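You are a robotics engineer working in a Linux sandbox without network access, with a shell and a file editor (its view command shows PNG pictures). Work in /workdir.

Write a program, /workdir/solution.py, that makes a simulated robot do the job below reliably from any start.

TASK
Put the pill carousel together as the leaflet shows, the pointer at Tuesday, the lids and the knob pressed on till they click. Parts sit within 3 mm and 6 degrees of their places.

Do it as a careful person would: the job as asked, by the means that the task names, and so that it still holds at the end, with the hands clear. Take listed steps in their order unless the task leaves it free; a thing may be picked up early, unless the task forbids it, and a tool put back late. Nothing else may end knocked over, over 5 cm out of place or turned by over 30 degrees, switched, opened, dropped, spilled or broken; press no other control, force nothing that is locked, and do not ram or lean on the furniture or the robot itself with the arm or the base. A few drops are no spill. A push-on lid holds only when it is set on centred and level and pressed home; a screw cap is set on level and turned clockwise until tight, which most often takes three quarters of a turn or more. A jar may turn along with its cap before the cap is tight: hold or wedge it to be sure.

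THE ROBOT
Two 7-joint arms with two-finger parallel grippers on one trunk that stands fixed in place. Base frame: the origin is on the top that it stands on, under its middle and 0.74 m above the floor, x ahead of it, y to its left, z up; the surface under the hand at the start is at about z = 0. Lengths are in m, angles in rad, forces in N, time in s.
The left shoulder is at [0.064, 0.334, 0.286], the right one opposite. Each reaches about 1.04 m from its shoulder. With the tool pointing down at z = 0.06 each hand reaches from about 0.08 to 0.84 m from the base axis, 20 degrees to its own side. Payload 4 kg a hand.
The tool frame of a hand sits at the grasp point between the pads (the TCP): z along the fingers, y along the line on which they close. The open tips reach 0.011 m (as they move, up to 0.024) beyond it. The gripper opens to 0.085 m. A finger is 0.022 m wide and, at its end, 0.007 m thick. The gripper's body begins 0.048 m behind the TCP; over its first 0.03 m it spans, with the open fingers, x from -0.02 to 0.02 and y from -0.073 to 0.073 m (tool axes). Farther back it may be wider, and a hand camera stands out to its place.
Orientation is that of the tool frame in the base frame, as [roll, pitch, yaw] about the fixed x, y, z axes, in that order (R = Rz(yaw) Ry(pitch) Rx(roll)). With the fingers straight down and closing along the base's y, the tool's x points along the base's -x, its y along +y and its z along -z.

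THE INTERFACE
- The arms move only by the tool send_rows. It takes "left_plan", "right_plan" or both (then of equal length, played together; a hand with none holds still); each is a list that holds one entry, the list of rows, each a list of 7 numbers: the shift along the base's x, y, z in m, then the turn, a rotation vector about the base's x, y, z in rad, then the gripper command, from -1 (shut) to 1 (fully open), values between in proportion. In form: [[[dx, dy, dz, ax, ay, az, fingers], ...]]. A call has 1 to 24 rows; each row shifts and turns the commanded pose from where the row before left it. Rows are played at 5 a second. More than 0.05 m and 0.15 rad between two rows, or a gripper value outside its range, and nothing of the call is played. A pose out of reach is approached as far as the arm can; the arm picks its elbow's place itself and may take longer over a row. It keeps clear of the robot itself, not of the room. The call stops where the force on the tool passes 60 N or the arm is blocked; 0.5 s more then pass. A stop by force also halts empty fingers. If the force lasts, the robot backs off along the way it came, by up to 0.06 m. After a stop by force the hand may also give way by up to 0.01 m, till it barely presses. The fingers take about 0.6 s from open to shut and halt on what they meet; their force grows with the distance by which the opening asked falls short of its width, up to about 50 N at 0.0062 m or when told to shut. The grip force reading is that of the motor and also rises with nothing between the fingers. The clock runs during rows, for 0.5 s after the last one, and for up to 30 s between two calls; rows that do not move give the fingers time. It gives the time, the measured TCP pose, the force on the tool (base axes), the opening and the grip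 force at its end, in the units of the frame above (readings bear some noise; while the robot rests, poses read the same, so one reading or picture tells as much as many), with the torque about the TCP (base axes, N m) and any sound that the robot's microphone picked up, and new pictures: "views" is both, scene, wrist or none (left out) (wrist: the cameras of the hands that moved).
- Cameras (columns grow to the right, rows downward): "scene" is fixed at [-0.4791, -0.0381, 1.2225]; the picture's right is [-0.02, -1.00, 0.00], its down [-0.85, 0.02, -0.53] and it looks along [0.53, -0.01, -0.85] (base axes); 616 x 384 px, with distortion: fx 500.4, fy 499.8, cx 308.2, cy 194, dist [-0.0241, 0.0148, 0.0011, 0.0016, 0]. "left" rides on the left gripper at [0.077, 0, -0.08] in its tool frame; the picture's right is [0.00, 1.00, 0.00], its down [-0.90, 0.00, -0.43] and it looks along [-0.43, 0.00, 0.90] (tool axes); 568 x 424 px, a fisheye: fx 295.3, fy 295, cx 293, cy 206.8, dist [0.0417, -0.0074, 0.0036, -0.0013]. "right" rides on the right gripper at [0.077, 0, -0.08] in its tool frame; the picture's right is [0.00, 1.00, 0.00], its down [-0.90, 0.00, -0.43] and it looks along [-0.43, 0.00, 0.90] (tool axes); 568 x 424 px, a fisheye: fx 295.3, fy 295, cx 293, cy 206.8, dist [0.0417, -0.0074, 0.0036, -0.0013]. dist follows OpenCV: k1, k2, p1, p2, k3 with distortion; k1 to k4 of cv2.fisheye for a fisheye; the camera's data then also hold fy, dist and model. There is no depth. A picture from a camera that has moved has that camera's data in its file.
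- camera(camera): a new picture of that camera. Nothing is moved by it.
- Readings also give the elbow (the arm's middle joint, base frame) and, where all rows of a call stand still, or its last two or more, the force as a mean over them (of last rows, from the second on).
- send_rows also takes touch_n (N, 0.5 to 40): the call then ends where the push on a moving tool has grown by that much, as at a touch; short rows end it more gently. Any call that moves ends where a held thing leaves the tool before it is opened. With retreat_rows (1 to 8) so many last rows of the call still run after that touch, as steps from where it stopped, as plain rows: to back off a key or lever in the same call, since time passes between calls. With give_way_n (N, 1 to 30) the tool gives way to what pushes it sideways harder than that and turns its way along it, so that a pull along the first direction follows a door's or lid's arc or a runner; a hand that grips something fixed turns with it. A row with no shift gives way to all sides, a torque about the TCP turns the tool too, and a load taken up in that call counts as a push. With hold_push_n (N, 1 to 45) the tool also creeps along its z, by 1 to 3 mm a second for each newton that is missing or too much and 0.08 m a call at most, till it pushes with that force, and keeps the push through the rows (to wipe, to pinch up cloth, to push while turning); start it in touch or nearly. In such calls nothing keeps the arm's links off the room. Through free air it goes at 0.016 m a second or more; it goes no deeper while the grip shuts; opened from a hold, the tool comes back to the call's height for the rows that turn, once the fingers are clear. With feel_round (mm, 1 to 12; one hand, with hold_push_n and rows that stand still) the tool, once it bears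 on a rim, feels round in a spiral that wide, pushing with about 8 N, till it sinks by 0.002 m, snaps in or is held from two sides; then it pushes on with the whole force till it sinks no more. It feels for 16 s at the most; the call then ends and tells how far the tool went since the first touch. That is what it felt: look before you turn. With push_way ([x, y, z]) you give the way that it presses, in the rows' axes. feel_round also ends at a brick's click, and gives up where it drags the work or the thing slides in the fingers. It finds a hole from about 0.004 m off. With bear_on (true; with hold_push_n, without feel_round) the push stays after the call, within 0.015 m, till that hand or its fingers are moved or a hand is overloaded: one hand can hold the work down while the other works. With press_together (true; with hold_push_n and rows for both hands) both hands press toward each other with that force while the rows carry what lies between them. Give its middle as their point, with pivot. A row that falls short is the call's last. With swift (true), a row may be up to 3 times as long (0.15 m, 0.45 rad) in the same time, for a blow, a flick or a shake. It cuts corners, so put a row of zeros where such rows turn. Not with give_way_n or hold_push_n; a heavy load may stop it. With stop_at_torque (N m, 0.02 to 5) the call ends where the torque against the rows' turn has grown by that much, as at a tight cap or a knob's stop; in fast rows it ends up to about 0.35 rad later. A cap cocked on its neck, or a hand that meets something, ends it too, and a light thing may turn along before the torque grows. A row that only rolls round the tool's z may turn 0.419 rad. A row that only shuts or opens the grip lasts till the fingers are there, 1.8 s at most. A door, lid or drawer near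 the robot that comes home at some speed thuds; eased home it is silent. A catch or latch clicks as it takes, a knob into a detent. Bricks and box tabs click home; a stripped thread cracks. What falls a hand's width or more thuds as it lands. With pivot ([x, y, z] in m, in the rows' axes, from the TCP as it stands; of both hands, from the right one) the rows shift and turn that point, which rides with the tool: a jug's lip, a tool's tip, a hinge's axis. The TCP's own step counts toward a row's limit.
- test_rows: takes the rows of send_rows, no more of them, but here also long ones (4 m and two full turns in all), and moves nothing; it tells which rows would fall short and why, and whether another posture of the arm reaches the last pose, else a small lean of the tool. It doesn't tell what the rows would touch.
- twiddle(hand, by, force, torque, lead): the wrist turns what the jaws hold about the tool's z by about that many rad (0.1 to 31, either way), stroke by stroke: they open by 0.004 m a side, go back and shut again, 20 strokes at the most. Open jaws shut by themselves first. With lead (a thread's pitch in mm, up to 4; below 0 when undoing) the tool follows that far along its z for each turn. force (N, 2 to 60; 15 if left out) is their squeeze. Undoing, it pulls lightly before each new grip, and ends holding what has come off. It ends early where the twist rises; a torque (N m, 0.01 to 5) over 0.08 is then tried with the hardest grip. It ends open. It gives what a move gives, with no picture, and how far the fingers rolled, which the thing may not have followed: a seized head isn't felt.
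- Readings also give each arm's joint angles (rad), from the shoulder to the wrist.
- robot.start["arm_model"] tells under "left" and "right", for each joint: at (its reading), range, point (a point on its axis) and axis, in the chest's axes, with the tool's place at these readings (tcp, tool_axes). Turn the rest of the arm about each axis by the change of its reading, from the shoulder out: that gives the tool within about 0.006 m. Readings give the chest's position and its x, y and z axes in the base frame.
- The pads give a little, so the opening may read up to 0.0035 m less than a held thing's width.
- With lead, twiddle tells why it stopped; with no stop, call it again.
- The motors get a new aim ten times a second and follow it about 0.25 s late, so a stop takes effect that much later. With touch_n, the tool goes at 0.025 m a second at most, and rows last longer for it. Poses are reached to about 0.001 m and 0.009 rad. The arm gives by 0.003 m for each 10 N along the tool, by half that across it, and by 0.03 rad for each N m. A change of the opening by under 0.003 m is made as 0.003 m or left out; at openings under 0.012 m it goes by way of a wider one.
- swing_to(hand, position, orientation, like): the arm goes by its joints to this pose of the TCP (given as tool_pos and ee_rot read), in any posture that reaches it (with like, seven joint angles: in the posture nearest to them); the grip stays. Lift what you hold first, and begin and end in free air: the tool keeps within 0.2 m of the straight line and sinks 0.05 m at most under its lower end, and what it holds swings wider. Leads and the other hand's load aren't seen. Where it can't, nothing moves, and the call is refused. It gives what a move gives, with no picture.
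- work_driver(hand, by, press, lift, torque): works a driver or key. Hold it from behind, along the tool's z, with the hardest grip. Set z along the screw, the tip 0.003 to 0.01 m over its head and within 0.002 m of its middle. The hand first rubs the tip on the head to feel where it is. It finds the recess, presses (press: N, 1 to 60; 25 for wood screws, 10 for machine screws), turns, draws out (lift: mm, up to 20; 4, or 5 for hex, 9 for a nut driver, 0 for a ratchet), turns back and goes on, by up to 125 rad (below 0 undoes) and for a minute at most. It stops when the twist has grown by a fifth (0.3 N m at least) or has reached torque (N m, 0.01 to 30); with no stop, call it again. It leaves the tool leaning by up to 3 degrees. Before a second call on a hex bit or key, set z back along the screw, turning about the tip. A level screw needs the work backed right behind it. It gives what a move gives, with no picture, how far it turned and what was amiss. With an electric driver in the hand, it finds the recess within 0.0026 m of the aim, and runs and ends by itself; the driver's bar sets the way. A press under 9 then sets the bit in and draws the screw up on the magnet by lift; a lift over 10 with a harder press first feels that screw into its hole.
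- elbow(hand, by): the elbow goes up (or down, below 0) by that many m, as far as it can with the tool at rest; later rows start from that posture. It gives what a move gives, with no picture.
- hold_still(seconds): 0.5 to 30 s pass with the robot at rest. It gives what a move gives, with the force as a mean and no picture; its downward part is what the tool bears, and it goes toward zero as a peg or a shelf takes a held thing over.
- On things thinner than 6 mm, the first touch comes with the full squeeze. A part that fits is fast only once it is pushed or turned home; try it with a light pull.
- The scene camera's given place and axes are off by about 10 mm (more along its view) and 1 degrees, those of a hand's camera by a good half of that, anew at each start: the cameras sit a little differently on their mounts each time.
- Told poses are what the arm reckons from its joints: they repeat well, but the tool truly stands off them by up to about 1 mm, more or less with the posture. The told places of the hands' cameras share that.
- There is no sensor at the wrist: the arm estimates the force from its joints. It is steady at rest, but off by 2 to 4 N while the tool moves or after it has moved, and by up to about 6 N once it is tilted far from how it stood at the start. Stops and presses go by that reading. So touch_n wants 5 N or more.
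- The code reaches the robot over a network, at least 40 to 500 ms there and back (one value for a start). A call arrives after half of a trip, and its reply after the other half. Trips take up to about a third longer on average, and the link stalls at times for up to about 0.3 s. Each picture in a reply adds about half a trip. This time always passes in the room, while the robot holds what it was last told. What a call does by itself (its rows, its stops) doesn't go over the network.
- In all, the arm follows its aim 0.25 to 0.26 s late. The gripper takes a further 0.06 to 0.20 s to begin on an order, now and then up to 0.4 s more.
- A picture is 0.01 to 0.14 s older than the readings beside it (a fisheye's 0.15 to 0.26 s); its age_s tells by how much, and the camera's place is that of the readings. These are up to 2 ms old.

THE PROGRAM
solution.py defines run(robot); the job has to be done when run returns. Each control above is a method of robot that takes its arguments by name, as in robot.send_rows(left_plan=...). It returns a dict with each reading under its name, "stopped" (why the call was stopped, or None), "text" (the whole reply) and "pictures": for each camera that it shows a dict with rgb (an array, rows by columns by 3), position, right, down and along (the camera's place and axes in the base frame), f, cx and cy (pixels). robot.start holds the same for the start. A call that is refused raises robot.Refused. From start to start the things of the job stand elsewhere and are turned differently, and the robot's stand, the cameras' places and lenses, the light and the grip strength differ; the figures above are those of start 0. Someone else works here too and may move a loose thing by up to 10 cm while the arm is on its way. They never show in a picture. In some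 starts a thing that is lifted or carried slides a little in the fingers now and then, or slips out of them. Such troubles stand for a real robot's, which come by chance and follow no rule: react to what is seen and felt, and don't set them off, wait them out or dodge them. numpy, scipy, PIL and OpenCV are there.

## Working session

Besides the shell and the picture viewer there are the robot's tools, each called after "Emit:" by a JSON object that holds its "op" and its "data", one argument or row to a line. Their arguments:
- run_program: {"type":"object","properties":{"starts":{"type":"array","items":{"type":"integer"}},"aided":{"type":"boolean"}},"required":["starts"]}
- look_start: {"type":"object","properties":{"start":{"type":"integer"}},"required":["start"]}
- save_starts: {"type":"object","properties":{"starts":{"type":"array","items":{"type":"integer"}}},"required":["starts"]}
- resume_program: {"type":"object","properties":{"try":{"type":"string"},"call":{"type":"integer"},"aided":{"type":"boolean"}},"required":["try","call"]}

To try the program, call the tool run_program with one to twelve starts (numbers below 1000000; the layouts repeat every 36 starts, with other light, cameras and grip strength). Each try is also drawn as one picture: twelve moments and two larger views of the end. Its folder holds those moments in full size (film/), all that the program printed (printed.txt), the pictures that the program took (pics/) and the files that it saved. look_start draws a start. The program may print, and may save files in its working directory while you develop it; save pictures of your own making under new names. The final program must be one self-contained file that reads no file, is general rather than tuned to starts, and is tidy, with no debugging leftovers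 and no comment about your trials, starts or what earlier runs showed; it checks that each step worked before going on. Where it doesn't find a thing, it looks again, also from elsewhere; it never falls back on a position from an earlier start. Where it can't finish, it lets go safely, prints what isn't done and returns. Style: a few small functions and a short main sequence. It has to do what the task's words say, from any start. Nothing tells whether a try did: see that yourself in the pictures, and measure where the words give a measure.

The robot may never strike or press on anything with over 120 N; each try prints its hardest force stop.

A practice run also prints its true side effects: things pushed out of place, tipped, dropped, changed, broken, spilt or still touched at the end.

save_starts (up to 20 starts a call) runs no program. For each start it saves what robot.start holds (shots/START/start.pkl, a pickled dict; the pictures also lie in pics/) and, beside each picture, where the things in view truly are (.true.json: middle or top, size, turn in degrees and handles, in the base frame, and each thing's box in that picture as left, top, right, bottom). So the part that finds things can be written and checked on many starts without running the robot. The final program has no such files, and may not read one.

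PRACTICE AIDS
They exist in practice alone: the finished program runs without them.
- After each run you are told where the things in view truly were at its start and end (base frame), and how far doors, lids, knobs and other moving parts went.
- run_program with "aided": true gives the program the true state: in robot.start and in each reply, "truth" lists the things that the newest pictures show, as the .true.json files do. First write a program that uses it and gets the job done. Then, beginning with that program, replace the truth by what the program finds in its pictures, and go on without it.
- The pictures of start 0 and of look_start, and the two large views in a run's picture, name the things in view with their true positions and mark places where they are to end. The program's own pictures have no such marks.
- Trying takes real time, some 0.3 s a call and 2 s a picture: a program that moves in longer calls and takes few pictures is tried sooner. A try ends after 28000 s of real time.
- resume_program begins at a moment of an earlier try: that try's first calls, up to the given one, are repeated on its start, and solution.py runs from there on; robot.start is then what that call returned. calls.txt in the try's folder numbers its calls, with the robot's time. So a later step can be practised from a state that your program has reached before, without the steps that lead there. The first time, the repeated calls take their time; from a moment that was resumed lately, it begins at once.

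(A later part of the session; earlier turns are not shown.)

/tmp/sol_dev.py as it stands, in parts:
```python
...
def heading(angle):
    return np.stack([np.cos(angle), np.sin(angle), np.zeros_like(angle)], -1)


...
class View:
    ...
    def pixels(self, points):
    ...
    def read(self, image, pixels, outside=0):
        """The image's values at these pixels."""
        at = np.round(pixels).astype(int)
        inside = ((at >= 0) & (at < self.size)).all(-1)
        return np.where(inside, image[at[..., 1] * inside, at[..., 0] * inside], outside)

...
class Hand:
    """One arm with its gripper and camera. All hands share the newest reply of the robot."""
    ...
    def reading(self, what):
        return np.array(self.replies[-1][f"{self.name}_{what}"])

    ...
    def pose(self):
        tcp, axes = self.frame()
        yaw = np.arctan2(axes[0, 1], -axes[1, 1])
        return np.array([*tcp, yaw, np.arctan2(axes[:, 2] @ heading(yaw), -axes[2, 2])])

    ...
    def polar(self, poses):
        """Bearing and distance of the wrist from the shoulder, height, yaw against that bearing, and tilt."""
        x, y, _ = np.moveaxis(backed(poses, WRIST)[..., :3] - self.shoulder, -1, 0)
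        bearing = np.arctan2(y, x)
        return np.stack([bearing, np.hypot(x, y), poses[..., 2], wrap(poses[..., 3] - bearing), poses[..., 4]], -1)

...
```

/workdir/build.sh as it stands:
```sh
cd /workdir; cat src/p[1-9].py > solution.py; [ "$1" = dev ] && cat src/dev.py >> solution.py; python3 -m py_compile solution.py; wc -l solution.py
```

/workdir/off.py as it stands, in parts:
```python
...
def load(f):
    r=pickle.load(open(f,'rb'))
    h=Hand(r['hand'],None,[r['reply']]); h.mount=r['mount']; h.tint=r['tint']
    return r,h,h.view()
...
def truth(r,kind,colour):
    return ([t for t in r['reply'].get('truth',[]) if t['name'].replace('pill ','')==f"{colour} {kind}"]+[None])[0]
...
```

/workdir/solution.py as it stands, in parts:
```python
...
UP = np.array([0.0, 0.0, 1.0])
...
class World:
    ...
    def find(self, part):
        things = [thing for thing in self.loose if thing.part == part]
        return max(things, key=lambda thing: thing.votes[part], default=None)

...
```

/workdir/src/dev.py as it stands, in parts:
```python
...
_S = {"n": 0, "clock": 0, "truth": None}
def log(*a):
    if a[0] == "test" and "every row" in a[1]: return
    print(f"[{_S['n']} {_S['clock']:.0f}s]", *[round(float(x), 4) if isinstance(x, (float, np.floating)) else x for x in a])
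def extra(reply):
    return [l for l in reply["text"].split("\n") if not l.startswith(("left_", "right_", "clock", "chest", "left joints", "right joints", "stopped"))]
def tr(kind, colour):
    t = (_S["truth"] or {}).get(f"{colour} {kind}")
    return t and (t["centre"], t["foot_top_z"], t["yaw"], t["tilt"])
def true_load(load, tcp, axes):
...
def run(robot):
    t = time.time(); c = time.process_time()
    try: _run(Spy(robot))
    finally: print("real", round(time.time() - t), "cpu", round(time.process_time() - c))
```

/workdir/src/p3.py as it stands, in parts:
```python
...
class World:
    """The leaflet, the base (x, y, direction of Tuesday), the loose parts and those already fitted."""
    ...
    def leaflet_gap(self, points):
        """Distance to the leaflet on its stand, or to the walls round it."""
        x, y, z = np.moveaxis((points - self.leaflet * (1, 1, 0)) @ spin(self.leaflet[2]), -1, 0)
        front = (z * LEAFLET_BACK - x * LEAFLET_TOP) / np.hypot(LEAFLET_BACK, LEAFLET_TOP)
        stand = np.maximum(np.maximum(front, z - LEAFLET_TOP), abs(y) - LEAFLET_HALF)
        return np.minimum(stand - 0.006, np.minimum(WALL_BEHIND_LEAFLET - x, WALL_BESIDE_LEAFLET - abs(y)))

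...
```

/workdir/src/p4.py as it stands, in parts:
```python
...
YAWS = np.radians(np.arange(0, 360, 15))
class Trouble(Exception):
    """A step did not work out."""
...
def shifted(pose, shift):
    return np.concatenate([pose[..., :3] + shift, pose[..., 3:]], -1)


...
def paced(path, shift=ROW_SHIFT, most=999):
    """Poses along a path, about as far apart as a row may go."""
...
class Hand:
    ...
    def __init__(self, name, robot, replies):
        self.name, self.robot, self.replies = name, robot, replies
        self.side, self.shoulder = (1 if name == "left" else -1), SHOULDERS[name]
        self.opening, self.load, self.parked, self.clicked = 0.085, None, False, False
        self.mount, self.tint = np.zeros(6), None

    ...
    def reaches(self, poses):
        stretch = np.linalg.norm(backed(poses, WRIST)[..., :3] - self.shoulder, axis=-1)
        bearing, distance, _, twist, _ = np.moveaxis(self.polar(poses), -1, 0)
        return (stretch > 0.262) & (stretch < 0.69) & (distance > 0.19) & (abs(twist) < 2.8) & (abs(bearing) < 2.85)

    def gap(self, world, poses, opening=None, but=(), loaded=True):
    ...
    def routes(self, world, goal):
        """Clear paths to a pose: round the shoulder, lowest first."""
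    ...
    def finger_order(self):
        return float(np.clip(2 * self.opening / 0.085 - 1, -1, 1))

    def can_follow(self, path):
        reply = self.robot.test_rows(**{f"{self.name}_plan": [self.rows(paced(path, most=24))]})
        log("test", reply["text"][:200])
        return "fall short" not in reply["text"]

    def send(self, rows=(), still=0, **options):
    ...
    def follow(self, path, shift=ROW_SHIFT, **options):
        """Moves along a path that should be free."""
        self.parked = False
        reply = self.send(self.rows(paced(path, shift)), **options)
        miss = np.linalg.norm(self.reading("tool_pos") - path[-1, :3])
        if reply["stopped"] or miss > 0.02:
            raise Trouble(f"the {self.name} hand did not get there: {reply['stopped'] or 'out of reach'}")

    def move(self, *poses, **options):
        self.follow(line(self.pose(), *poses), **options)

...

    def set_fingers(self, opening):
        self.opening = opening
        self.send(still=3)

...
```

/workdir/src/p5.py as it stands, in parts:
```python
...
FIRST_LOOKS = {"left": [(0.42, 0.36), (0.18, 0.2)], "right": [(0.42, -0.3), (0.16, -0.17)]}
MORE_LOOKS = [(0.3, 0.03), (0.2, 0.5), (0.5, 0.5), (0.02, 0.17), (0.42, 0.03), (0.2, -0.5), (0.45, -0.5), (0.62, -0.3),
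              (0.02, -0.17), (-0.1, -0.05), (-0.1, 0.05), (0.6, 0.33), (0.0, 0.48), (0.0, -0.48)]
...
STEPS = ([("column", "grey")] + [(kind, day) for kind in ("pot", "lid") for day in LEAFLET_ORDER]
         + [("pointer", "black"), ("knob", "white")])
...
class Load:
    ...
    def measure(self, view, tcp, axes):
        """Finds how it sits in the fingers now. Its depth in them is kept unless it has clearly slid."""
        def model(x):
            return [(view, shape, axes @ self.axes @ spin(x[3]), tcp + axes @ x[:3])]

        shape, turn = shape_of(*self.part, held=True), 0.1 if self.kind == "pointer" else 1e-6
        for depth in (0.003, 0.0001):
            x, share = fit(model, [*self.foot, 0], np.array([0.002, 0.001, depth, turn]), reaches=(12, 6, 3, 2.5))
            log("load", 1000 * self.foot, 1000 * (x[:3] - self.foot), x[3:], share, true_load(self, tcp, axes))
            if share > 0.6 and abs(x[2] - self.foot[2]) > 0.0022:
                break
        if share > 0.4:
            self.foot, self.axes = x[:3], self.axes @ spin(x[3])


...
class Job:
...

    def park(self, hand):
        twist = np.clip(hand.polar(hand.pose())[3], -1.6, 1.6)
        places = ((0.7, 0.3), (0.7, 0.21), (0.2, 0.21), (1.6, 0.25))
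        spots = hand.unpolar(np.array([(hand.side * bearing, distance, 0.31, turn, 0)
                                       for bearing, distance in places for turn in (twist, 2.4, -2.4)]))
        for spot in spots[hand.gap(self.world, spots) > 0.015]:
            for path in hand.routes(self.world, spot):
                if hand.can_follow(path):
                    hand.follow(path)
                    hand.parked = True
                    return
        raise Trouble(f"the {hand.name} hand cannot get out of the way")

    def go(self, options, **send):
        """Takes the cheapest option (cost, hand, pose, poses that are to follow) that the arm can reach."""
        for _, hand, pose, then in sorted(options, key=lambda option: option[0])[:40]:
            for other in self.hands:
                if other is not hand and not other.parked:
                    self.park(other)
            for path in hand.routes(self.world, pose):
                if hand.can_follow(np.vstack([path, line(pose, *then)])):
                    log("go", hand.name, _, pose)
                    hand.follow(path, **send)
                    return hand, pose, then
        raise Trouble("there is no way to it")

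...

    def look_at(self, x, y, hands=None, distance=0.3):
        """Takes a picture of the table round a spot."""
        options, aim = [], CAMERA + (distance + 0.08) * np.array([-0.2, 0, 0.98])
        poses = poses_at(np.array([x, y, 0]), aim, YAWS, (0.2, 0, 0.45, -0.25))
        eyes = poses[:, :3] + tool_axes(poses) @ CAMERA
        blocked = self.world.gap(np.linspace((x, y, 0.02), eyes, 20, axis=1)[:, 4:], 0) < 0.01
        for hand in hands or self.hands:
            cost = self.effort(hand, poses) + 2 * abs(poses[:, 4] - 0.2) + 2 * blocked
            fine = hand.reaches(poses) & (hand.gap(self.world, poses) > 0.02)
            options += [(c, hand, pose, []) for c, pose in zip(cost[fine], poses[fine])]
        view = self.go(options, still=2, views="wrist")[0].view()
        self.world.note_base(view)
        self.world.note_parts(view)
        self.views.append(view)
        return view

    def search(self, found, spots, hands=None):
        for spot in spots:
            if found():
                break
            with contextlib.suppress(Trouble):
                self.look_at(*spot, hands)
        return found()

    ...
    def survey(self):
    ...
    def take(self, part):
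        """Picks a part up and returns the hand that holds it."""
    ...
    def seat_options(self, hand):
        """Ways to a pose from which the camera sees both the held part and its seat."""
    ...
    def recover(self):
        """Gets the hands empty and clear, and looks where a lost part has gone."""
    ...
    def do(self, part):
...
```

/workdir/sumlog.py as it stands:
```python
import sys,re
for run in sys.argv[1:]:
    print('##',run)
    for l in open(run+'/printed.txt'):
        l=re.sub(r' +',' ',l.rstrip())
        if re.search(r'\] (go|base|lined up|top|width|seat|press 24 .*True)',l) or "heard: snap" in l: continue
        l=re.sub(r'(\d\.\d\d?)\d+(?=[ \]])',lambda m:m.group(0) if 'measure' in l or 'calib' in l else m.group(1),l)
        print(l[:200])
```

View /workdir/v/a.png

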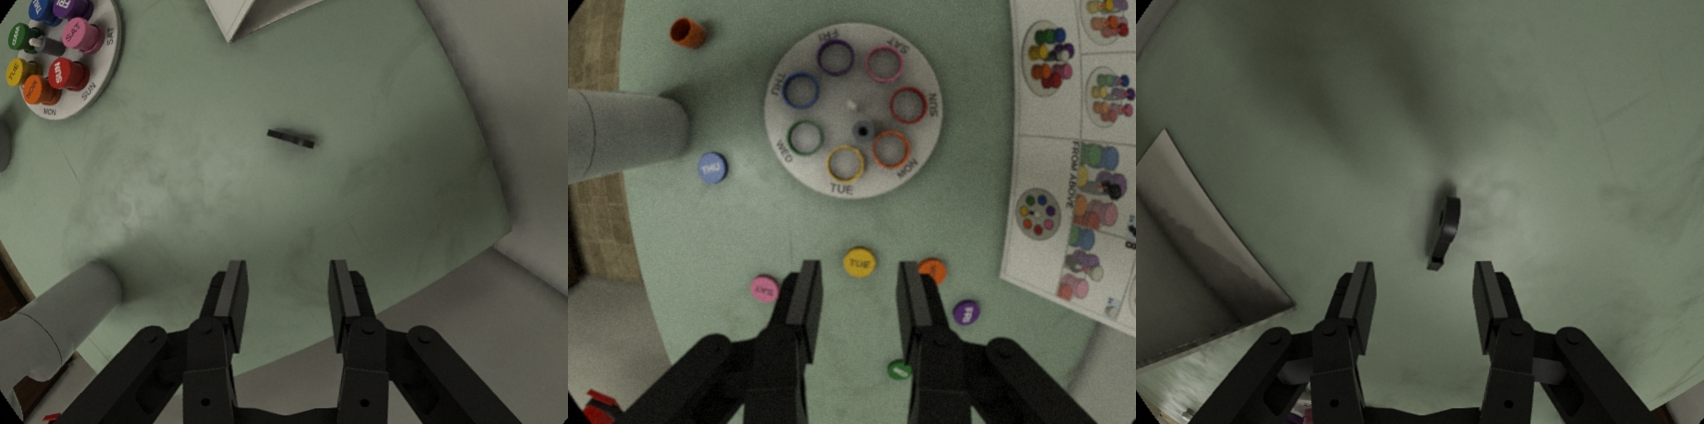

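```bash
cd /workdir
python3 - <<'E'
import re,glob,numpy as np
np.set_printoptions(precision=1,suppress=True)
for run in sorted(glob.glob('runs/010*')):
    part=None; seen=set()
    for l in open(run+'/printed.txt'):
        if '=====' in l: part=l.split('===== ')[1].strip()
        m=re.search(r'\[(\d+) \d+s\] load \[(.*?)\] \[(.*?)\] \[.*?\] ([\d.]+) \[(.*?)\]',l)
        if m and 'pointer' not in part:
            f=np.array(m[2].split(),float); d=np.array(m[3].split(),float); t=np.array(eval(m[5]))
            if (abs(t[:3]-f).max()>1.8 or t[3]>1 or abs(d[2])>2) : print(run[-7:],m[1],part,'true-nom',t[:3]-f,'tilt',t[3],'fit',d,m[4])
E
grep -n "leant" runs/010_start0/printed.txt | cut -c1-400; grep -n "^ *8[45]\b" runs/010_start0/calls.txt | cut -c1-300
```

```text
_start1 107 pot red true-nom [-0.6 -0.6  0.6] tilt 0.0 fit [-3.7 -1.2  3.3] 0.8571
_start1 140 pot purple true-nom [0.3 0.1 0.1] tilt 0.0 fit [-2.3 -1.2  2.5] 0.7143
start11 55 pot green true-nom [-0.7  1.3 -0.3] tilt 0.0 fit [-3.6 -0.8  2.3] 0.925
start11 119 pot pink true-nom [ 2.5  0.  -0.5] tilt 0.0 fit [-2.3  0.   1.9] 0.9
start11 119 pot pink true-nom [ 2.5  0.  -0.5] tilt 0.0 fit [-0.5  0.3  0. ] 0.8462
start11 239 lid red true-nom [ 2.  1. -0.] tilt 0.0 fit [ 0.8 -0.3 -0.5] 0.9091
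start11 239 lid red true-nom [ 2.  1. -0.] tilt 0.0 fit [ 0.4 -0.3 -0. ] 0.8788
start11 283 lid purple true-nom [-2.2  1.4  0.2] tilt 0.0 fit [-1.3 -0.7  0.1] 0.7941
start11 283 lid purple true-nom [-2.2  1.4  0.2] tilt 0.0 fit [-1.3 -0.7  0. ] 0.7941
start14 83 pot orange true-nom [-1.8  0.1  0.2] tilt 0.0 fit [-0.5  0.4  0.2] 0.9231
start14 83 pot orange true-nom [-1.8  0.1  0.2] tilt 0.0 fit [-0.4  0.4  0. ] 0.9474
start14 114 pot pink true-nom [-0.5 -0.1 -0.2] tilt 0.0 fit [-1.9  0.2  2. ] 0.8158
_start2 113 pot pink true-nom [ 0.2 -0.6  0.7] tilt 1.0 fit [-4.6  0.4  3.8] 0.8409
_start2 132 pot purple true-nom [ 0.9  0.5 -0.5] tilt 0.0 fit [-2.6  0.6  2.1] 0.7727
_start3 311 lid red true-nom [2.9 0.3 1. ] tilt 0.0 fit [ 0.3 -0.1 -0.2] 0.8462
_start3 311 lid red true-nom [2.9 0.3 1. ] tilt 0.0 fit [ 0.1 -0.1 -0. ] 0.8718
73:[85 138s] !! stopped in row 10 (left hand): the arm was blocked (upper arm on something outside); the commanded pose is now the measured one ['the left upper arm leant on something, up to 68 N', 'hardest press of base, trunk or arm so far: 65 N', 'stops so far: 1']
84:[95 154s] !! stopped in row 3 (left hand): the arm was blocked (upper arm on something outside); the commanded pose is now the measured one ['the left upper arm leant on something, up to 68 N', 'hardest press of base, trunk or arm so far: 65 N', 'stops so far: 2']
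84:84 135.4 s test_rows
85:85 138.1 s send_rows
```

```bash
cd /workdir && cat > t16.py <<'E'
exec(open('off.py').read())
np.set_printoptions(precision=2)
import sys
for run in sys.argv[1:]:
  out=[]
  for f in sorted(glob.glob(run+'/view*.pkl')):
    r=pickle.load(open(f,'rb')); h=Hand(r['hand'],None,[r['reply']]); p=h.polar(h.pose()); e=h.reading('elbow')-h.shoulder
    lat=np.cross(heading(p[0]),e)[2]; w=World(r['leaflet']) if r['leaflet'] is not None else None
    out.append(abs(lat))
    if run.endswith('t0') and int(f[-8:-5])<100: print(f[-8:-4],'bearing %.2f dist %.2f lat %.2f'%(p[0],p[1],lat),e,h.reading('joint angles'),w and round(w.leaflet_gap(h.reading('elbow')),2))
  print(run,np.percentile(out,[50,75,90,100]))
E
python3 t16.py runs/010_start*
```

```text
000l bearing -0.77 dist 0.55 lat 0.01 [ 0.18 -0.17  0.34] [0.77 0.62 0.   0.81 0.   1.72 2.37] None
000r bearing -0.37 dist 0.41 lat 0.08 [0.13 0.03 0.4 ] [ 0.3   0.31  0.93  1.51 -0.25  1.45 -2.51] None
004l bearing -0.61 dist 0.42 lat 0.00 [ 0.1  -0.07  0.4 ] [ 0.63  0.29  0.04  1.6  -0.19  1.34  2.08] 0.23
006l bearing -1.18 dist 0.55 lat 0.02 [ 0.12 -0.23  0.33] [ 1.11  0.67 -0.11  1.28  0.07  1.19  2.17] 0.34
008l bearing -1.24 dist 0.47 lat -0.02 [ 0.05 -0.22  0.35] [ 1.36  0.58  0.2   1.71 -0.14  0.87  0.99] 0.38
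010l bearing -1.17 dist 0.45 lat -0.09 [ 0.   -0.24  0.34] [ 1.59  0.6   0.63  1.78 -0.44  0.91 -0.24] 0.4
012l bearing -1.16 dist 0.53 lat -0.15 [-0.03 -0.3   0.29] [ 1.7   0.8   1.04  1.39 -0.68  1.34 -1.68] 0.42
014l bearing -1.41 dist 0.22 lat -0.22 [-0.22 -0.03  0.36] [ 3.06  0.54  2.31  2.13 -0.19  1.37 -1.43] 0.1
018r bearing 0.86 dist 0.33 lat 0.01 [0.05 0.07 0.41] [ 1.02  0.2   0.2   2.06 -0.05  0.89 -2.1 ] 0.65
020r bearing 0.71 dist 0.25 lat -0.01 [0.07 0.05 0.41] [ 0.7   0.19 -0.01  2.38 -0.01  0.57 -0.7 ] 0.66
022r bearing 0.83 dist 0.23 lat -0.03 [0.06 0.03 0.42] [ 0.51  0.17 -0.36  2.43  0.1   0.56  0.62] 0.67
024r bearing 0.88 dist 0.31 lat -0.05 [0.08 0.02 0.41] [ 0.34  0.22 -0.62  2.08  0.16  0.89  2.09] 0.66
026r bearing -0.22 dist 0.40 lat -0.02 [ 0.1  -0.04  0.41] [-0.34  0.26 -0.16  1.65 -0.14  1.32  2.06] 0.65
028r bearing 0.38 dist 0.20 lat 0.04 [-0.1   0.    0.41] [-0.1  -0.24 -0.36  2.13 -0.26  1.35  2.19] 0.61
030r bearing 1.34 dist 0.41 lat -0.10 [0.15 0.17 0.35] [ 0.89  0.58 -0.63  1.9   0.47  0.81  1.36] 0.5
039r bearing 0.32 dist 0.32 lat -0.02 [ 0.03 -0.01  0.42] [-0.14  0.07 -0.48  1.88 -0.16  1.28  2.06] 0.72
041r bearing 0.72 dist 0.46 lat -0.08 [0.17 0.05 0.38] [ 0.32  0.45 -0.61  1.45  0.06  1.35  1.71] 0.58
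049l bearing -1.19 dist 0.21 lat -0.21 [-0.2  -0.05  0.37] [ 2.95  0.5   2.38  2.15 -0.38  1.58  2.97] 0.13
051l bearing -0.44 dist 0.46 lat -0.17 [ 0.11 -0.24  0.33] [ 1.18  0.65  1.34  1.48 -0.79  1.62  2.24] 0.35
053l bearing -1.42 dist 0.44 lat -0.17 [-0.14 -0.21  0.34] [ 2.21  0.62  1.37  1.54 -0.81  1.52  1.81] 0.28
055l bearing -1.95 dist 0.60 lat 0.07 [-0.05 -0.33  0.26] [ 1.75  0.91 -0.42  1.2   0.71  1.07  1.58] 0.42
057l bearing -1.83 dist 0.53 lat 0.02 [-0.04 -0.22  0.36] [ 1.79  0.56 -0.08  1.18  0.11  1.22 -0.3 ] 0.36
059l bearing -1.06 dist 0.28 lat 0.01 [0.   0.02 0.42] [ 1.29 -0.05  0.23  2.    0.13  1.02 -0.6 ] 0.23
061l bearing -0.38 dist 0.22 lat 0.03 [-0.03  0.04  0.42] [ 0.79 -0.13  0.38  2.23  0.4   1.35 -2.41] 0.19
063l bearing -0.94 dist 0.50 lat -0.02 [ 0.11 -0.17  0.37] [ 1.04  0.49  0.19  1.3   0.1   1.43 -1.94] 0.3
065l bearing -1.88 dist 0.53 lat 0.02 [-0.04 -0.21  0.36] [ 1.8   0.55 -0.14  1.21  0.26  1.46 -1.97] 0.35
079l bearing -1.61 dist 0.47 lat 0.03 [ 0.02 -0.17  0.39] [ 1.49  0.41 -0.17  1.43  0.28  1.28 -1.46] 0.36
081l bearing -0.64 dist 0.30 lat 0.15 [0.12 0.1  0.39] [-0.61  0.39 -1.62  1.91  0.31  1.09  0.47] 0.1
083l bearing -1.19 dist 0.21 lat 0.26 [0.26 0.06 0.33] [-0.18  0.7  -2.18  2.11  0.37  1.43  1.25] 0.02
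087l bearing -1.42 dist 0.44 lat 0.18 [ 0.21 -0.16  0.33] [ 0.69  0.7  -1.34  1.5   0.57  1.31  0.6 ] 0.22
089l bearing -1.44 dist 0.52 lat 0.21 [ 0.25 -0.26  0.22] [ 0.83  1.04 -1.55  1.33  0.6   1.62  1.44] 0.26
091l bearing -1.15 dist 0.45 lat 0.18 [ 0.25 -0.11  0.32] [ 0.44  0.71 -1.32  1.46  0.57  1.32  0.62] 0.16
093l bearing -0.58 dist 0.36 lat 0.21 [0.22 0.1  0.34] [-0.39  0.64 -1.58  1.75  0.49  1.3   0.84] 0.02
097l bearing -1.46 dist 0.42 lat 0.16 [ 0.18 -0.14  0.36] [ 0.69  0.58 -1.26  1.58  0.48  1.21  0.38] 0.22
099l bearing -1.74 dist 0.51 lat 0.11 [ 0.07 -0.24  0.34] [ 1.32  0.63 -0.78  1.25  0.23  1.55 -1.  ] 0.37
runs/010_start0 [0.03 0.1  0.18 0.26]
runs/010_start1 [0.03 0.05 0.09 0.11]
runs/010_start11 [0.03 0.07 0.09 0.18]
runs/010_start14 [0.04 0.08 0.11 0.19]
runs/010_start2 [0.03 0.07 0.11 0.13]
runs/010_start3 [0.08 0.14 0.2  0.28]
```

```bash
cd /workdir && python3 - <<'E'
s=open('src/p5.py').read()
s=s.replace('''            if share > 0.6 and abs(x[2] - self.foot[2]) > 0.0022:''','''            if share > 0.6 and x[2] - self.foot[2] > (0.005 if self.kind == "pot" else 0.0015):''')
s=s.replace('''                if other is not hand and not other.parked:
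                    self.park(other)
''','''                if other is not hand and not other.parked:
                    self.park(other)
            hand.raise_elbow()
''')
s=s.replace('''    def park(self, hand):
''','''    def park(self, hand):
        hand.raise_elbow()
''')
s=s.replace("def look_at(self, x, y, hands=None, distance=0.3):","def look_at(self, x, y, hands=None, distance=0.3, yaws=YAWS):")
s=s.replace("aim, YAWS, (0.2, 0, 0.45, -0.25))","aim, yaws, (0.2, 0, 0.45, -0.25))")
open('src/p5.py','w').write(s)
s=open('src/p4.py').read()
s=s.replace('''    def set_fingers(self''','''    def raise_elbow(self):
        """Brings an elbow that has swung out sideways back over the line from shoulder to wrist."""
        aside = (self.reading("elbow") - self.shoulder) @ heading(self.polar(self.pose())[0] + np.pi / 2)
        if abs(aside) > 0.06 and not self.raised:
            self.replies[:] = [self.robot.elbow(hand=self.name, by=0.2)]
            log("elbow", aside, (self.reading("elbow") - self.shoulder) @ heading(self.polar(self.pose())[0] + np.pi / 2), extra(self.replies[-1]))
        self.raised = True

    def set_fingers(self''')
s=s.replace("        self.parked = False\n        reply","        self.parked = self.raised = False\n        reply")
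s=s.replace("self.opening, self.load, self.parked, self.clicked = 0.085, None, False, False","self.opening, self.load, self.parked, self.raised, self.clicked = 0.085, None, False, False, False")
open('src/p4.py','w').write(s)
s=open('src/dev.py').read()
s=s.replace('''    print(f"[{_S['n']} {_S['clock']:.0f}s]", *[round(float(x), 4) if isinstance(x, (float, np.floating)) else x for x in a])''','''    print(f"[{_S['n']} {_S['clock']:.0f}s]", *[round(float(x), 4) if isinstance(x, (float, np.floating)) else x for x in a])
_print = print
_LOG = []
def print(*a):
    if not _LOG: _LOG.append(open("log.txt", "w"))
    _print(*a, file=_LOG[0], flush=True)''')
s=s.replace('''    finally: print("real"''','''    except Exception:
        import traceback; print(traceback.format_exc()); _print(traceback.format_exc()[-400:])
    finally: _print("real"''')
open('src/dev.py','w').write(s)
open('src/exp.py','w').write('''

# ---- drop experiments
def _drop(job, hand, rng, mode):
    load = hand.load
    opts = sorted(job.seat_options(hand), key=lambda o: o[0])
    if mode == "natural" and opts:
        _, _, look, (above, home) = opts[0]
        path = next(hand.routes(job.world, look))
        if not hand.can_follow(path): raise Trouble("no path")
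        rows = hand.rows(paced(path))[:22]
        k = rng.integers(0, len(rows))
    else:
        pose = hand.pose(); pose[4] = np.clip(load.tilt + rng.choice([0.9, 1.2]), -0.3, 1.3); pose[2] = 0.13
        if job.world.gap(pose[None, :3], 0) < .05 or not hand.reaches(pose[None])[0] or hand.gap(job.world, pose[None])[0] < .01: raise Trouble("no room")
        path = next(hand.routes(job.world, pose))
        if not hand.can_follow(path): raise Trouble("no path")
        hand.follow(path)
        rows = [[0, 0, 0, 0, 0, 0, hand.finger_order()]] * 3; k = 0
    hand.opening += 0.014
    rows = [r[:6] + [hand.finger_order()] if i >= k else r for i, r in enumerate(rows)][:k + 3]
    hand.parked = False
    hand.send(rows, still=3); hand.load = None
    spot = hand.pose()[:3]
    hand.move(shifted(hand.pose(), 0.03 * UP))
    job.look_at(*spot[:2], [hand])
    t = (_S["truth"] or {}).get(f"{load.colour} {load.kind}")
    first = _S["n"]
    c = t["centre"] if t else spot
    log("DROP", mode, load.part, "at", spot, "true", t, "from base", np.linalg.norm(np.array(c[:2]) - job.world.base[:2]))
    ns = []
    if not (t and t["tilt"] < 3 and t["foot_top_z"][0] < 0.002):
        y0 = hand.pose()[3]
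        for j in range(4):
            with contextlib.suppress(Trouble):
                job.look_at(c[0], c[1], [hand], 0.17, y0 + j * np.pi / 2 + np.array([0, .25, -.25])); ns.append(_S["n"])
    pickle.dump(dict(part=load.part, spot=spot, first=first, views=ns, hand=hand.name, mode=mode, loose=[(q.part, q.place, q.yaw) for q in job.world.loose]), open(f"drop{first:03d}.pkl", "wb"))
    return t and t["tilt"] < 3 and t["foot_top_z"][0] < 0.002

def _run(robot):
    job = Job(robot); job.survey()
    rng = np.random.default_rng(int(1e4 * robot.start["left_tool_pos"][0]))
    for step in STEPS:
        log("=====", *step)
        if step[0] == "lid" and ("pot", step[1]) not in job.world.fitted: modes = ["tilted"]
        elif step[0] in ("pot", "lid"): modes = ["natural"] * 2 + (["tilted"] if rng.random() < .25 else [])
        else: modes = ["natural", "tilted"]
        try:
            for mode in modes:
                job.recover()
                if not job.world.find(step) and not job.search(lambda: job.world.find(step), FIRST_LOOKS["left"] + FIRST_LOOKS["right"] + MORE_LOOKS[:3]): break
                hand = job.take(step)
                if not _drop(job, hand, rng, mode): break
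            else:
                if step[0] == "pot" or step[0] == "lid" and len(modes) > 1: job.do(step)
        except (Trouble, StopIteration) as e:
            log("trouble", repr(e))
''')
open('build.sh','w').write('''cd /workdir; cat src/p[1-9].py > solution.py; for f in "$@"; do cat src/$f.py >> solution.py; done; python3 -m py_compile solution.py; wc -l solution.py\n''')
E
sed -i 's#printed.txt#log.txt#' sumlog.py; sh build.sh dev exp
```

```text
1174 solution.py
```

Emit:
{"op": "run_program", "data": {
  "starts": [1,2,11,14,20],
  "aided": true
}}

```text
start 1: the program ran to its end; ended at 636 s after 340 calls; force stops 0; side effects: none; picture: runs/011_start1/film.png
truly, at the start (base frame, m): carousel base middle [0.234, 0.041, 0.04], turned -124.0 degrees; red pill pot middle [0.462, 0.137, 0.021], turned -93.0 degrees; orange pill pot middle [0.099, 0.243, 0.021], turned -28.0 degrees; yellow pill pot middle [0.196, 0.286, 0.021], turned 163.0 degrees; green pill pot middle [0.285, 0.236, 0.021], turned 67.0 degrees; blue pill pot middle [0.404, 0.418, 0.021], turned 74.0 degrees; purple pill pot middle [0.477, 0.357, 0.021], turned 22.0 degrees; pink pill pot middle [0.152, 0.376, 0.021], turned 77.0 degrees; grey column middle [0.375, 0.225, 0.023], turned -116.0 degrees; black pointer middle [0.483, -0.277, 0.005], turned 104.0 degrees; red lid middle [0.18, -0.266, 0.006], turned -179.0 degrees; orange lid middle [0.449, -0.104, 0.006], turned -50.0 degrees; yellow lid middle [0.335, -0.179, 0.006], turned -80.0 degrees; green lid middle [0.374, -0.393, 0.006], turned 140.0 degrees; blue lid middle [0.205, -0.16, 0.006], turned -92.0 degrees; purple lid middle [0.406, -0.252, 0.006], turned -87.0 degrees
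truly, at the end (base frame, m): 
real 704 cpu 22

start 2: the program ran to its end; ended at 576 s after 320 calls; force stops 0; side effects: pot tue on the floor; picture: runs/011_start2/film.png
truly, at the start (base frame, m): carousel base middle [0.283, 0.036, 0.04], turned -97.0 degrees; red pill pot middle [0.111, 0.097, 0.021], turned 145.0 degrees; orange pill pot middle [0.438, 0.206, 0.021], turned -58.0 degrees; yellow pill pot middle [0.598, 0.283, 0.021], turned 80.0 degrees; green pill pot middle [0.479, 0.412, 0.021], turned -33.0 degrees; blue pill pot middle [0.459, 0.042, 0.021], turned 86.0 degrees; purple pill pot middle [0.294, 0.426, 0.021], turned -158.0 degrees; pink pill pot middle [0.083, 0.218, 0.021], turned 99.0 degrees; grey column middle [0.291, 0.253, 0.023], turned -160.0 degrees; black pointer middle [0.485, -0.339, 0.005], turned -139.0 degrees; red lid middle [0.131, -0.169, 0.006], turned -82.0 degrees; orange lid middle [0.459, -0.141, 0.006], turned 130.0 degrees; yellow lid middle [0.29, -0.204, 0.006], turned -69.0 degrees; green lid middle [0.467, -0.232, 0.006], turned 112.0 degrees; blue lid middle [0.217, -0.132, 0.006], turned -161.0 degrees; purple lid middle [0.272, -0.29, 0.006], turned -159.0 degrees
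truly, at the end (base frame, m): carousel base middle [0.283, 0.036, 0.04], turned -97.0 degrees; red pill pot middle [0.268, 0.008, 0.042], turned 117.0 degrees; orange pill pot middle [0.445, 0.263, 0.018], turned -11.0 degrees; yellow pill pot middle [-0.37, -0.661, -0.722], turned -97.0 degrees; green pill pot middle [0.524, 0.31, 0.018], turned 98.0 degrees; blue pill pot middle [0.349, 0.107, 0.037], turned 82.0 degrees; purple pill pot middle [0.273, 0.49, 0.021], turned -160.0 degrees; pink pill pot middle [0.035, 0.227, 0.018], turned 66.0 degrees; grey column middle [0.181, 0.21, 0.023], turned -145.0 degrees; black pointer middle [0.104, -0.094, 0.005], turned -78.0 degrees; red lid middle [0.176, -0.183, 0.006], turned -116.0 degrees; orange lid middle [0.459, -0.141, 0.006], turned 130.0 degrees; yellow lid middle [0.33, -0.15, 0.006], turned -69.0 degrees; green lid middle [0.467, -0.232, 0.006], turned 112.0 degrees; blue lid middle [0.073, -0.179, 0.006], turned 86.0 degrees; purple lid middle [0.271, -0.301, 0.006], turned -144.0 degrees
real 635 cpu 20

start 11: the program ran to its end; ended at 640 s after 398 calls; force stops 0; side effects: none; picture: runs/011_start11/film.png
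truly, at the start (base frame, m): carousel base middle [0.298, 0.05, 0.04], turned -87.0 degrees; red pill pot middle [0.538, 0.293, 0.021], turned -87.0 degrees; orange pill pot middle [0.227, 0.228, 0.021], turned 174.0 degrees; yellow pill pot middle [0.495, 0.456, 0.021], turned -158.0 degrees; green pill pot middle [0.334, 0.342, 0.021], turned 29.0 degrees; blue pill pot middle [0.468, 0.174, 0.021], turned -21.0 degrees; purple pill pot middle [0.202, 0.347, 0.021], turned -147.0 degrees; pink pill pot middle [0.17, 0.239, 0.021], turned 92.0 degrees; grey column middle [0.438, 0.232, 0.023], turned 130.0 degrees; black pointer middle [0.478, -0.314, 0.005], turned 61.0 degrees; red lid middle [0.253, -0.244, 0.006], turned 87.0 degrees; orange lid middle [0.412, -0.177, 0.006], turned -157.0 degrees; yellow lid middle [0.332, -0.125, 0.006], turned -6.0 degrees; green lid middle [0.405, -0.394, 0.006], turned 29.0 degrees; blue lid middle [0.185, -0.117, 0.006], turned -134.0 degrees; purple lid middle [0.326, -0.189, 0.006], turned -97.0 degrees
truly, at the end (base frame, m): 
real 746 cpu 26

start 14: the program ran to its end; ended at 685 s after 359 calls; force stops 0; side effects: none; picture: runs/011_start14/film.png
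truly, at the start (base frame, m): carousel base middle [0.265, 0.028, 0.04], turned -93.0 degrees; red pill pot middle [0.296, 0.367, 0.021], turned -86.0 degrees; orange pill pot middle [0.372, 0.255, 0.021], turned -149.0 degrees; yellow pill pot middle [0.299, 0.438, 0.021], turned 109.0 degrees; green pill pot middle [0.402, 0.376, 0.021], turned -118.0 degrees; blue pill pot middle [0.433, 0.015, 0.021], turned -33.0 degrees; purple pill pot middle [0.149, 0.198, 0.021], turned 83.0 degrees; pink pill pot middle [0.587, 0.314, 0.021], turned 118.0 degrees; grey column middle [0.236, 0.32, 0.023], turned 109.0 degrees; black pointer middle [0.504, -0.345, 0.005], turned -134.0 degrees; red lid middle [0.125, -0.189, 0.006], turned -56.0 degrees; orange lid middle [0.438, -0.146, 0.006], turned -17.0 degrees; yellow lid middle [0.345, -0.127, 0.006], turned -89.0 degrees; green lid middle [0.341, -0.403, 0.006], turned -55.0 degrees; blue lid middle [0.226, -0.133, 0.006], turned -66.0 degrees; purple lid middle [0.289, -0.21, 0.006], turned 20.0 degrees
truly, at the end (base frame, m): 
real 745 cpu 23

start 20: the program ran to its end; ended at 687 s after 369 calls; force stops 0; side effects: none; picture: runs/011_start20/film.png
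truly, at the start (base frame, m): carousel base middle [0.286, 0.164, 0.04], turned -10.0 degrees; red pill pot middle [0.559, 0.479, 0.021], turned -119.0 degrees; orange pill pot middle [0.122, 0.446, 0.021], turned 112.0 degrees; yellow pill pot middle [0.201, 0.364, 0.021], turned 132.0 degrees; green pill pot middle [0.356, 0.378, 0.021], turned -132.0 degrees; blue pill pot middle [0.458, 0.518, 0.021], turned 129.0 degrees; purple pill pot middle [0.379, 0.448, 0.021], turned -9.0 degrees; pink pill pot middle [0.285, 0.398, 0.021], turned 88.0 degrees; grey column middle [0.435, 0.347, 0.023], turned -52.0 degrees; black pointer middle [0.497, -0.3, 0.005], turned -44.0 degrees; red lid middle [0.256, -0.183, 0.006], turned 1.0 degrees; orange lid middle [0.445, -0.01, 0.006], turned 27.0 degrees; yellow lid middle [0.287, -0.072, 0.006], turned -80.0 degrees; green lid middle [0.425, -0.188, 0.006], turned 161.0 degrees; blue lid middle [0.088, -0.044, 0.006], turned -93.0 degrees; purple lid middle [0.366, -0.072, 0.006], turned -71.0 degrees
truly, at the end (base frame, m): 
real 770 cpu 23
```

```bash
cd /workdir
python3 - <<'E'
import glob,re
for run in sorted(glob.glob('runs/011*')):
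    print('##',run)
    for l in open(run+'/log.txt'):
        m=re.search(r"\[(\d+) .*DROP (\w+) \('(\w+)', '(\w+)'\) at \[(.*?)\] true (.*) from base ([\d.]+)",l)
        if m:
            t=eval(m[6]); sp=[float(x) for x in m[5].split()]
            print(m[1],m[2][:3],m[3],m[4],'h%.2f'%sp[2],t and ('tilt',t['tilt'],t['foot_top_z'],'moved %.2f'%((t['centre'][0]-sp[0])**2+(t['centre'][1]-sp[1])**2)**.5),'base',m[7][:5])
        elif 'trouble' in l or 'Traceback' in l or 'left the tool' in l: print('   ',l.strip()[:130])
E
grep -h "elbow" runs/011*/log.txt | head -8 | cut -c1-250
```

```text
## runs/011_start1
48 nat column grey h0.14 ('tilt', 90, [-0.005, 0.027], 'moved 0.22') base 0.231
67 nat pot green h0.13 ('tilt', 90, [-0.004, 0.04], 'moved 0.05') base 0.149
88 nat pot yellow h0.14 ('tilt', 0, [0.0, 0.042], 'moved 0.12') base 0.178
98 nat pot yellow h0.14 ('tilt', 90, [-0.007, 0.043], 'moved 0.14') base 0.185
117 nat pot orange h0.14 ('tilt', 90, [-0.006, 0.042], 'moved 0.11') base 0.183
140 nat pot red h0.16 ('tilt', 90, [-0.004, 0.041], 'moved 0.59') base 0.554
160 nat pot pink h0.13 ('tilt', 90, [-0.007, 0.043], 'moved 0.11') base 0.200
179 nat pot purple h0.13 ('tilt', 90, [-0.007, 0.044], 'moved 0.09') base 0.314
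199 nat pot blue h0.13 ('tilt', 0, [0.0, 0.042], 'moved 0.12') base 0.269
209 nat pot blue h0.14 ('tilt', 90, [-0.005, 0.042], 'moved 0.08') base 0.155
    [223 419s] trouble Trouble('it is not where it was')
    [225 421s] trouble Trouble('it is not where it was')
    [232 434s] trouble Trouble('the right hand did not get there: stopped in row 10 (right hand): the arm was blocked (upper arm on so
255 til lid red h0.13 ('tilt', 57, [0.103, 0.145], 'moved 0.02') base 0.311
    [272 515s] trouble Trouble('no room')
    [281 530s] trouble Trouble('it is not where it was')
293 til lid blue h0.13 ('tilt', 0, [0.0, 0.012], 'moved 0.00') base 0.206
305 nat pointer black h0.12 ('tilt', 0, [0.0, 0.009], 'moved 0.26') base 0.404
317 til pointer black h0.13 ('tilt', 0, [0.0, 0.009], 'moved 0.24') base 0.404
329 nat knob white h0.12 None base 0.181
## runs/011_start11
51 nat column grey h0.16 ('tilt', 90, [-0.005, 0.027], 'moved 0.15') base 0.175
72 nat pot green h0.14 ('tilt', 0, [0.0, 0.042], 'moved 0.08') base 0.161
85 nat pot green h0.14 ('tilt', 0, [0.0, 0.042], 'moved 0.05') base 0.146
110 nat pot yellow h0.14 ('tilt', 90, [-0.004, 0.041], 'moved 0.18') base 0.207
133 nat pot orange h0.13 ('tilt', 90, [-0.002, 0.039], 'moved 0.29') base 0.307
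151 nat pot red h0.13 ('tilt', 90, [-0.005, 0.039], 'moved 0.11') base 0.182
174 nat pot pink h0.14 ('tilt', 66, [0.01, 0.071], 'moved 0.07') base 0.040
195 nat pot purple h0.14 ('tilt', 90, [-0.006, 0.042], 'moved 0.20') base 0.242
219 nat pot blue h0.14 ('tilt', 0, [0.0, 0.042], 'moved 0.07') base 0.128
229 nat pot blue h0.14 ('tilt', 90, [-0.006, 0.042], 'moved 0.16') base 0.196
249 nat lid green h0.16 ('tilt', 15, [-0.001, 0.024], 'moved 0.11') base 0.390
272 til lid yellow h0.13 ('tilt', 180, [0.0, 0.012], 'moved 0.11') base 0.288
293 til lid orange h0.13 ('tilt', 51, [0.094, 0.145], 'moved 0.01') base 0.268
    [311 506s] trouble Trouble('no room')
    [325 528s] trouble Trouble('no room')
    [337 544s] trouble Trouble('no room')
358 til lid blue h0.13 ('tilt', 0, [0.0, 0.012], 'moved 0.00') base 0.204
388 nat knob white h0.13 None base 0.036
## runs/011_start14
47 nat column grey h0.14 ('tilt', 0, [0.0, 0.046], 'moved 0.10') base 0.218
    [52 102s] trouble Trouble('no room')
72 nat pot green h0.14 ('tilt', 53, [0.011, 0.072], 'moved 0.08') base 0.059
91 nat pot yellow h0.14 ('tilt', 90, [0.013, 0.056], 'moved 0.07') base 0.025
112 nat pot orange h0.13 ('tilt', 90, [-0.006, 0.042], 'moved 0.09') base 0.192
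130 nat pot red h0.13 ('tilt', 90, [-0.005, 0.041], 'moved 0.14') base 0.321
152 nat pot pink h0.18 ('tilt', 90, [-0.004, 0.04], 'moved 0.25') base 0.271
175 nat pot purple h0.14 ('tilt', 90, [-0.007, 0.043], 'moved 0.14') base 0.158
222 til lid green h0.13 ('tilt', 69, [0.093, 0.153], 'moved 0.02') base 0.392
242 til lid yellow h0.13 ('tilt', 180, [0.0, 0.012], 'moved 0.05') base 0.222
    [254 489s] trouble Trouble('it has to be taken another way')
    [262 506s] trouble StopIteration()
283 til lid pink h0.13 ('tilt', 0, [0.0, 0.012], 'moved 0.05') base 0.379
296 til lid purple h0.13 ('tilt', 0, [0.0, 0.012], 'moved 0.00') base 0.242
    [301 578s] trouble Trouble('no room')
321 nat pointer black h0.16 ('tilt', 0, [0.0, 0.009], 'moved 0.23') base 0.444
    [325 619s] trouble Trouble('it is not where it was')
338 nat knob white h0.13 ('tilt', 0, [0.0, 0.026], 'moved 0.32') base 0.324
## runs/011_start2
46 nat column grey h0.14 ('tilt', 0, [0.0, 0.046], 'moved 0.08') base 0.187
    [51 95s] trouble Trouble('no room')
72 nat pot green h0.13 ('tilt', 90, [-0.007, 0.044], 'moved 0.10') base 0.370
93 nat pot yellow h0.18 ('tilt', 90, [-0.746, -0.698], 'moved 0.86') base 0.954
103 nat pot orange h0.16 ('tilt', 90, [-0.007, 0.043], 'moved 0.14') base 0.281
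126 nat pot red h0.14 ('tilt', 0, [0.028, 0.07], 'moved 0.01') base 0.049
147 nat pot pink h0.13 ('tilt', 90, [-0.003, 0.039], 'moved 0.20') base 0.313
    [157 286s] trouble Trouble('the fingers missed it')
171 nat pot blue h0.14 ('tilt', 0, [0.016, 0.058], 'moved 0.03') base 0.098
    [184 334s] trouble Trouble('it is not where it was')
    [189 344s] trouble Trouble('no room')
    [198 357s] trouble Trouble('it is not where it was')
210 til lid red h0.13 ('tilt', 69, [0.095, 0.151], 'moved 0.02') base 0.264
    [229 417s] trouble Trouble('no room')
    [242 436s] trouble Trouble('no room')
263 til lid blue h0.13 ('tilt', 180, [0.0, 0.012], 'moved 0.15') base 0.301
287 nat pointer black h0.12 ('tilt', 0, [0.0, 0.009], 'moved 0.10') base 0.212
    [294 532s] trouble Trouble('no room')
311 nat knob white h0.12 None base 0.099
## runs/011_start20
44 nat column grey h0.14 ('tilt', 0, [0.0, 0.046], 'moved 0.07') base 0.133
56 til column grey h0.13 ('tilt', 90, [-0.005, 0.027], 'moved 0.11') base 0.240
76 nat pot green h0.16 ('tilt', 90, [0.01, 0.058], 'moved 0.10') base 0.021
97 nat pot yellow h0.16 ('tilt', 0, [0.0, 0.042], 'moved 0.07') base 0.126
111 nat pot yellow h0.16 ('tilt', 0, [0.016, 0.058], 'moved 0.06') base 0.026
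134 nat pot orange h0.12 ('tilt', 90, [-0.001, 0.037], 'moved 0.17') base 0.403
155 nat pot red h0.14 ('tilt', 0, [0.016, 0.058], 'moved 0.05') base 0.104
173 nat pot pink h0.14 ('tilt', 0, [0.0, 0.042], 'moved 0.06') base 0.126
183 nat pot pink h0.14 ('tilt', 180, [0.0, 0.042], 'moved 0.03') base 0.133
202 nat pot purple h0.13 ('tilt', 90, [-0.007, 0.043], 'moved 0.10') base 0.231
225 nat pot blue h0.14 ('tilt', 0, [0.028, 0.07], 'moved 0.06') base 0.081
248 til lid green h0.13 ('tilt', 69, [0.093, 0.153], 'moved 0.02') base 0.399
269 til lid yellow h0.13 ('tilt', 0, [0.0, 0.012], 'moved 0.00') base 0.237
    [274 514s] trouble Trouble('no room')
    [288 542s] trouble Trouble('no room')
    [303 568s] trouble Trouble('no room')
    [315 588s] trouble Trouble('no room')
    [328 608s] trouble Trouble('no room')
346 nat pointer black h0.16 ('tilt', 0, [0.0, 0.009], 'moved 0.50') base 0.509
    [346 641s] trouble Trouble('there is no way to it')
358 nat knob white h0.13 None base 0.036
[3 7s] elbow 0.1067 0.0488 ['left hand out of reach, approached as far as the arm can: row 1']
[8 15s] elbow 0.0648 0.0309 ['left hand out of reach, approached as far as the arm can: row 1']
[15 29s] elbow -0.098 -0.084 ['left hand out of reach, approached as far as the arm can: row 1']
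[18 35s] elbow -0.1018 -0.0336 ['left hand out of reach, approached as far as the arm can: row 1']
[31 63s] elbow 0.0706 0.0417 ['right hand out of reach, approached as far as the arm can: row 1']
[34 68s] elbow 0.0749 0.0568 ['right hand out of reach, approached as far as the arm can: row 1']
[52 104s] elbow 0.0684 0.0309 ['left hand out of reach, approached as far as the arm can: row 1']
[65 130s] elbow 0.0847 0.0676 ['right hand out of reach, approached as far as the arm can: row 1']
```

```bash
cd /workdir && cat > t17.py <<'E'
exec(open('off.py').read())
def drop(run,n):
    d=pickle.load(open(f'runs/011_start{run}/drop{n:03d}.pkl','rb'))
    rs=[load(f'runs/011_start{run}/view{k:03d}{d["hand"][0]}.pkl') for k in d['views']]
    ts=[truth(r[0],*d['part']) for r in rs]; t=([q for q in ts if q]+[None])[0]
    return d,rs,t
import os
def near(run,n):
    return max(int(f[-7:-4]) for f in glob.glob(f'runs/011_start{run}/drop*.pkl') if int(f[-7:-4])<=n)
if __name__=='__main__':
  rows=[]
  for run,n in [(1,48),(1,67),(11,174),(14,91),(20,183),(11,272),(2,263),(11,388),(20,358),(1,329),(2,311),(20,56)]:
    d,rs,t=drop(run,near(run,n)); c=np.array(t['centre'] if t else [*d['spot'][:2],0.02]); tiles=[]
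    for r,h,v in rs[:4]:
        half=55 if t else 110
        p=v.pixels(c).astype(int); x0,y0=np.clip(p-half,0,v.size-2*half)
        tiles.append(cv2.resize(show.rgb(v)[y0:y0+2*half,x0:x0+2*half],(200,200),interpolation=cv2.INTER_CUBIC))
    tiles+= [np.zeros((200,200,3),np.uint8)]*(4-len(tiles)); rows.append(np.hstack(tiles))
  cv2.imwrite('v/a.png',np.hstack([np.vstack(rows[:6]),np.vstack(rows[6:])]))
E
python3 t17.py; grep -B4 -A6 -E "^(yellow|pink) lid" runs/010_start11/printed.txt | grep -E "measure|lid|width" | cut -c1-170
```

```text
[181 289s] ===== lid yellow
[183 292s] measure [ 0.3317 -0.125 ] [ 0.3314 -0.1246  0.    ] 0.931 ([0.332, -0.125, 0.006], [0.0, 0.012], -6.0, 0)
[185 295s] width 0.0384 0.2 [0.3958 0.2796 0.2186]
yellow lid: the fingers missed it
[191 302s] measure [ 0.2744 -0.1208] [ 0.2739 -0.1204 -0.    ] 0.9655 ([0.274, -0.121, 0.006], [0.0, 0.012], -5.0, 0)
[193 306s] width 0.0425 20.0 [ 0.3103 -0.4689 -0.4814]
[255 388s] measure [ 0.1638 -0.343 ] [ 0.1617 -0.3466 -0.    ] 0.3448 None
pink lid: it is not where it was
[259 398s] measure [ 0.1658 -0.3396] [ 0.166  -0.3396 -0.    ] 0.7759 None
[261 401s] width 0.0425 19.1 [-0.2673  0.1741 -0.1459]
```

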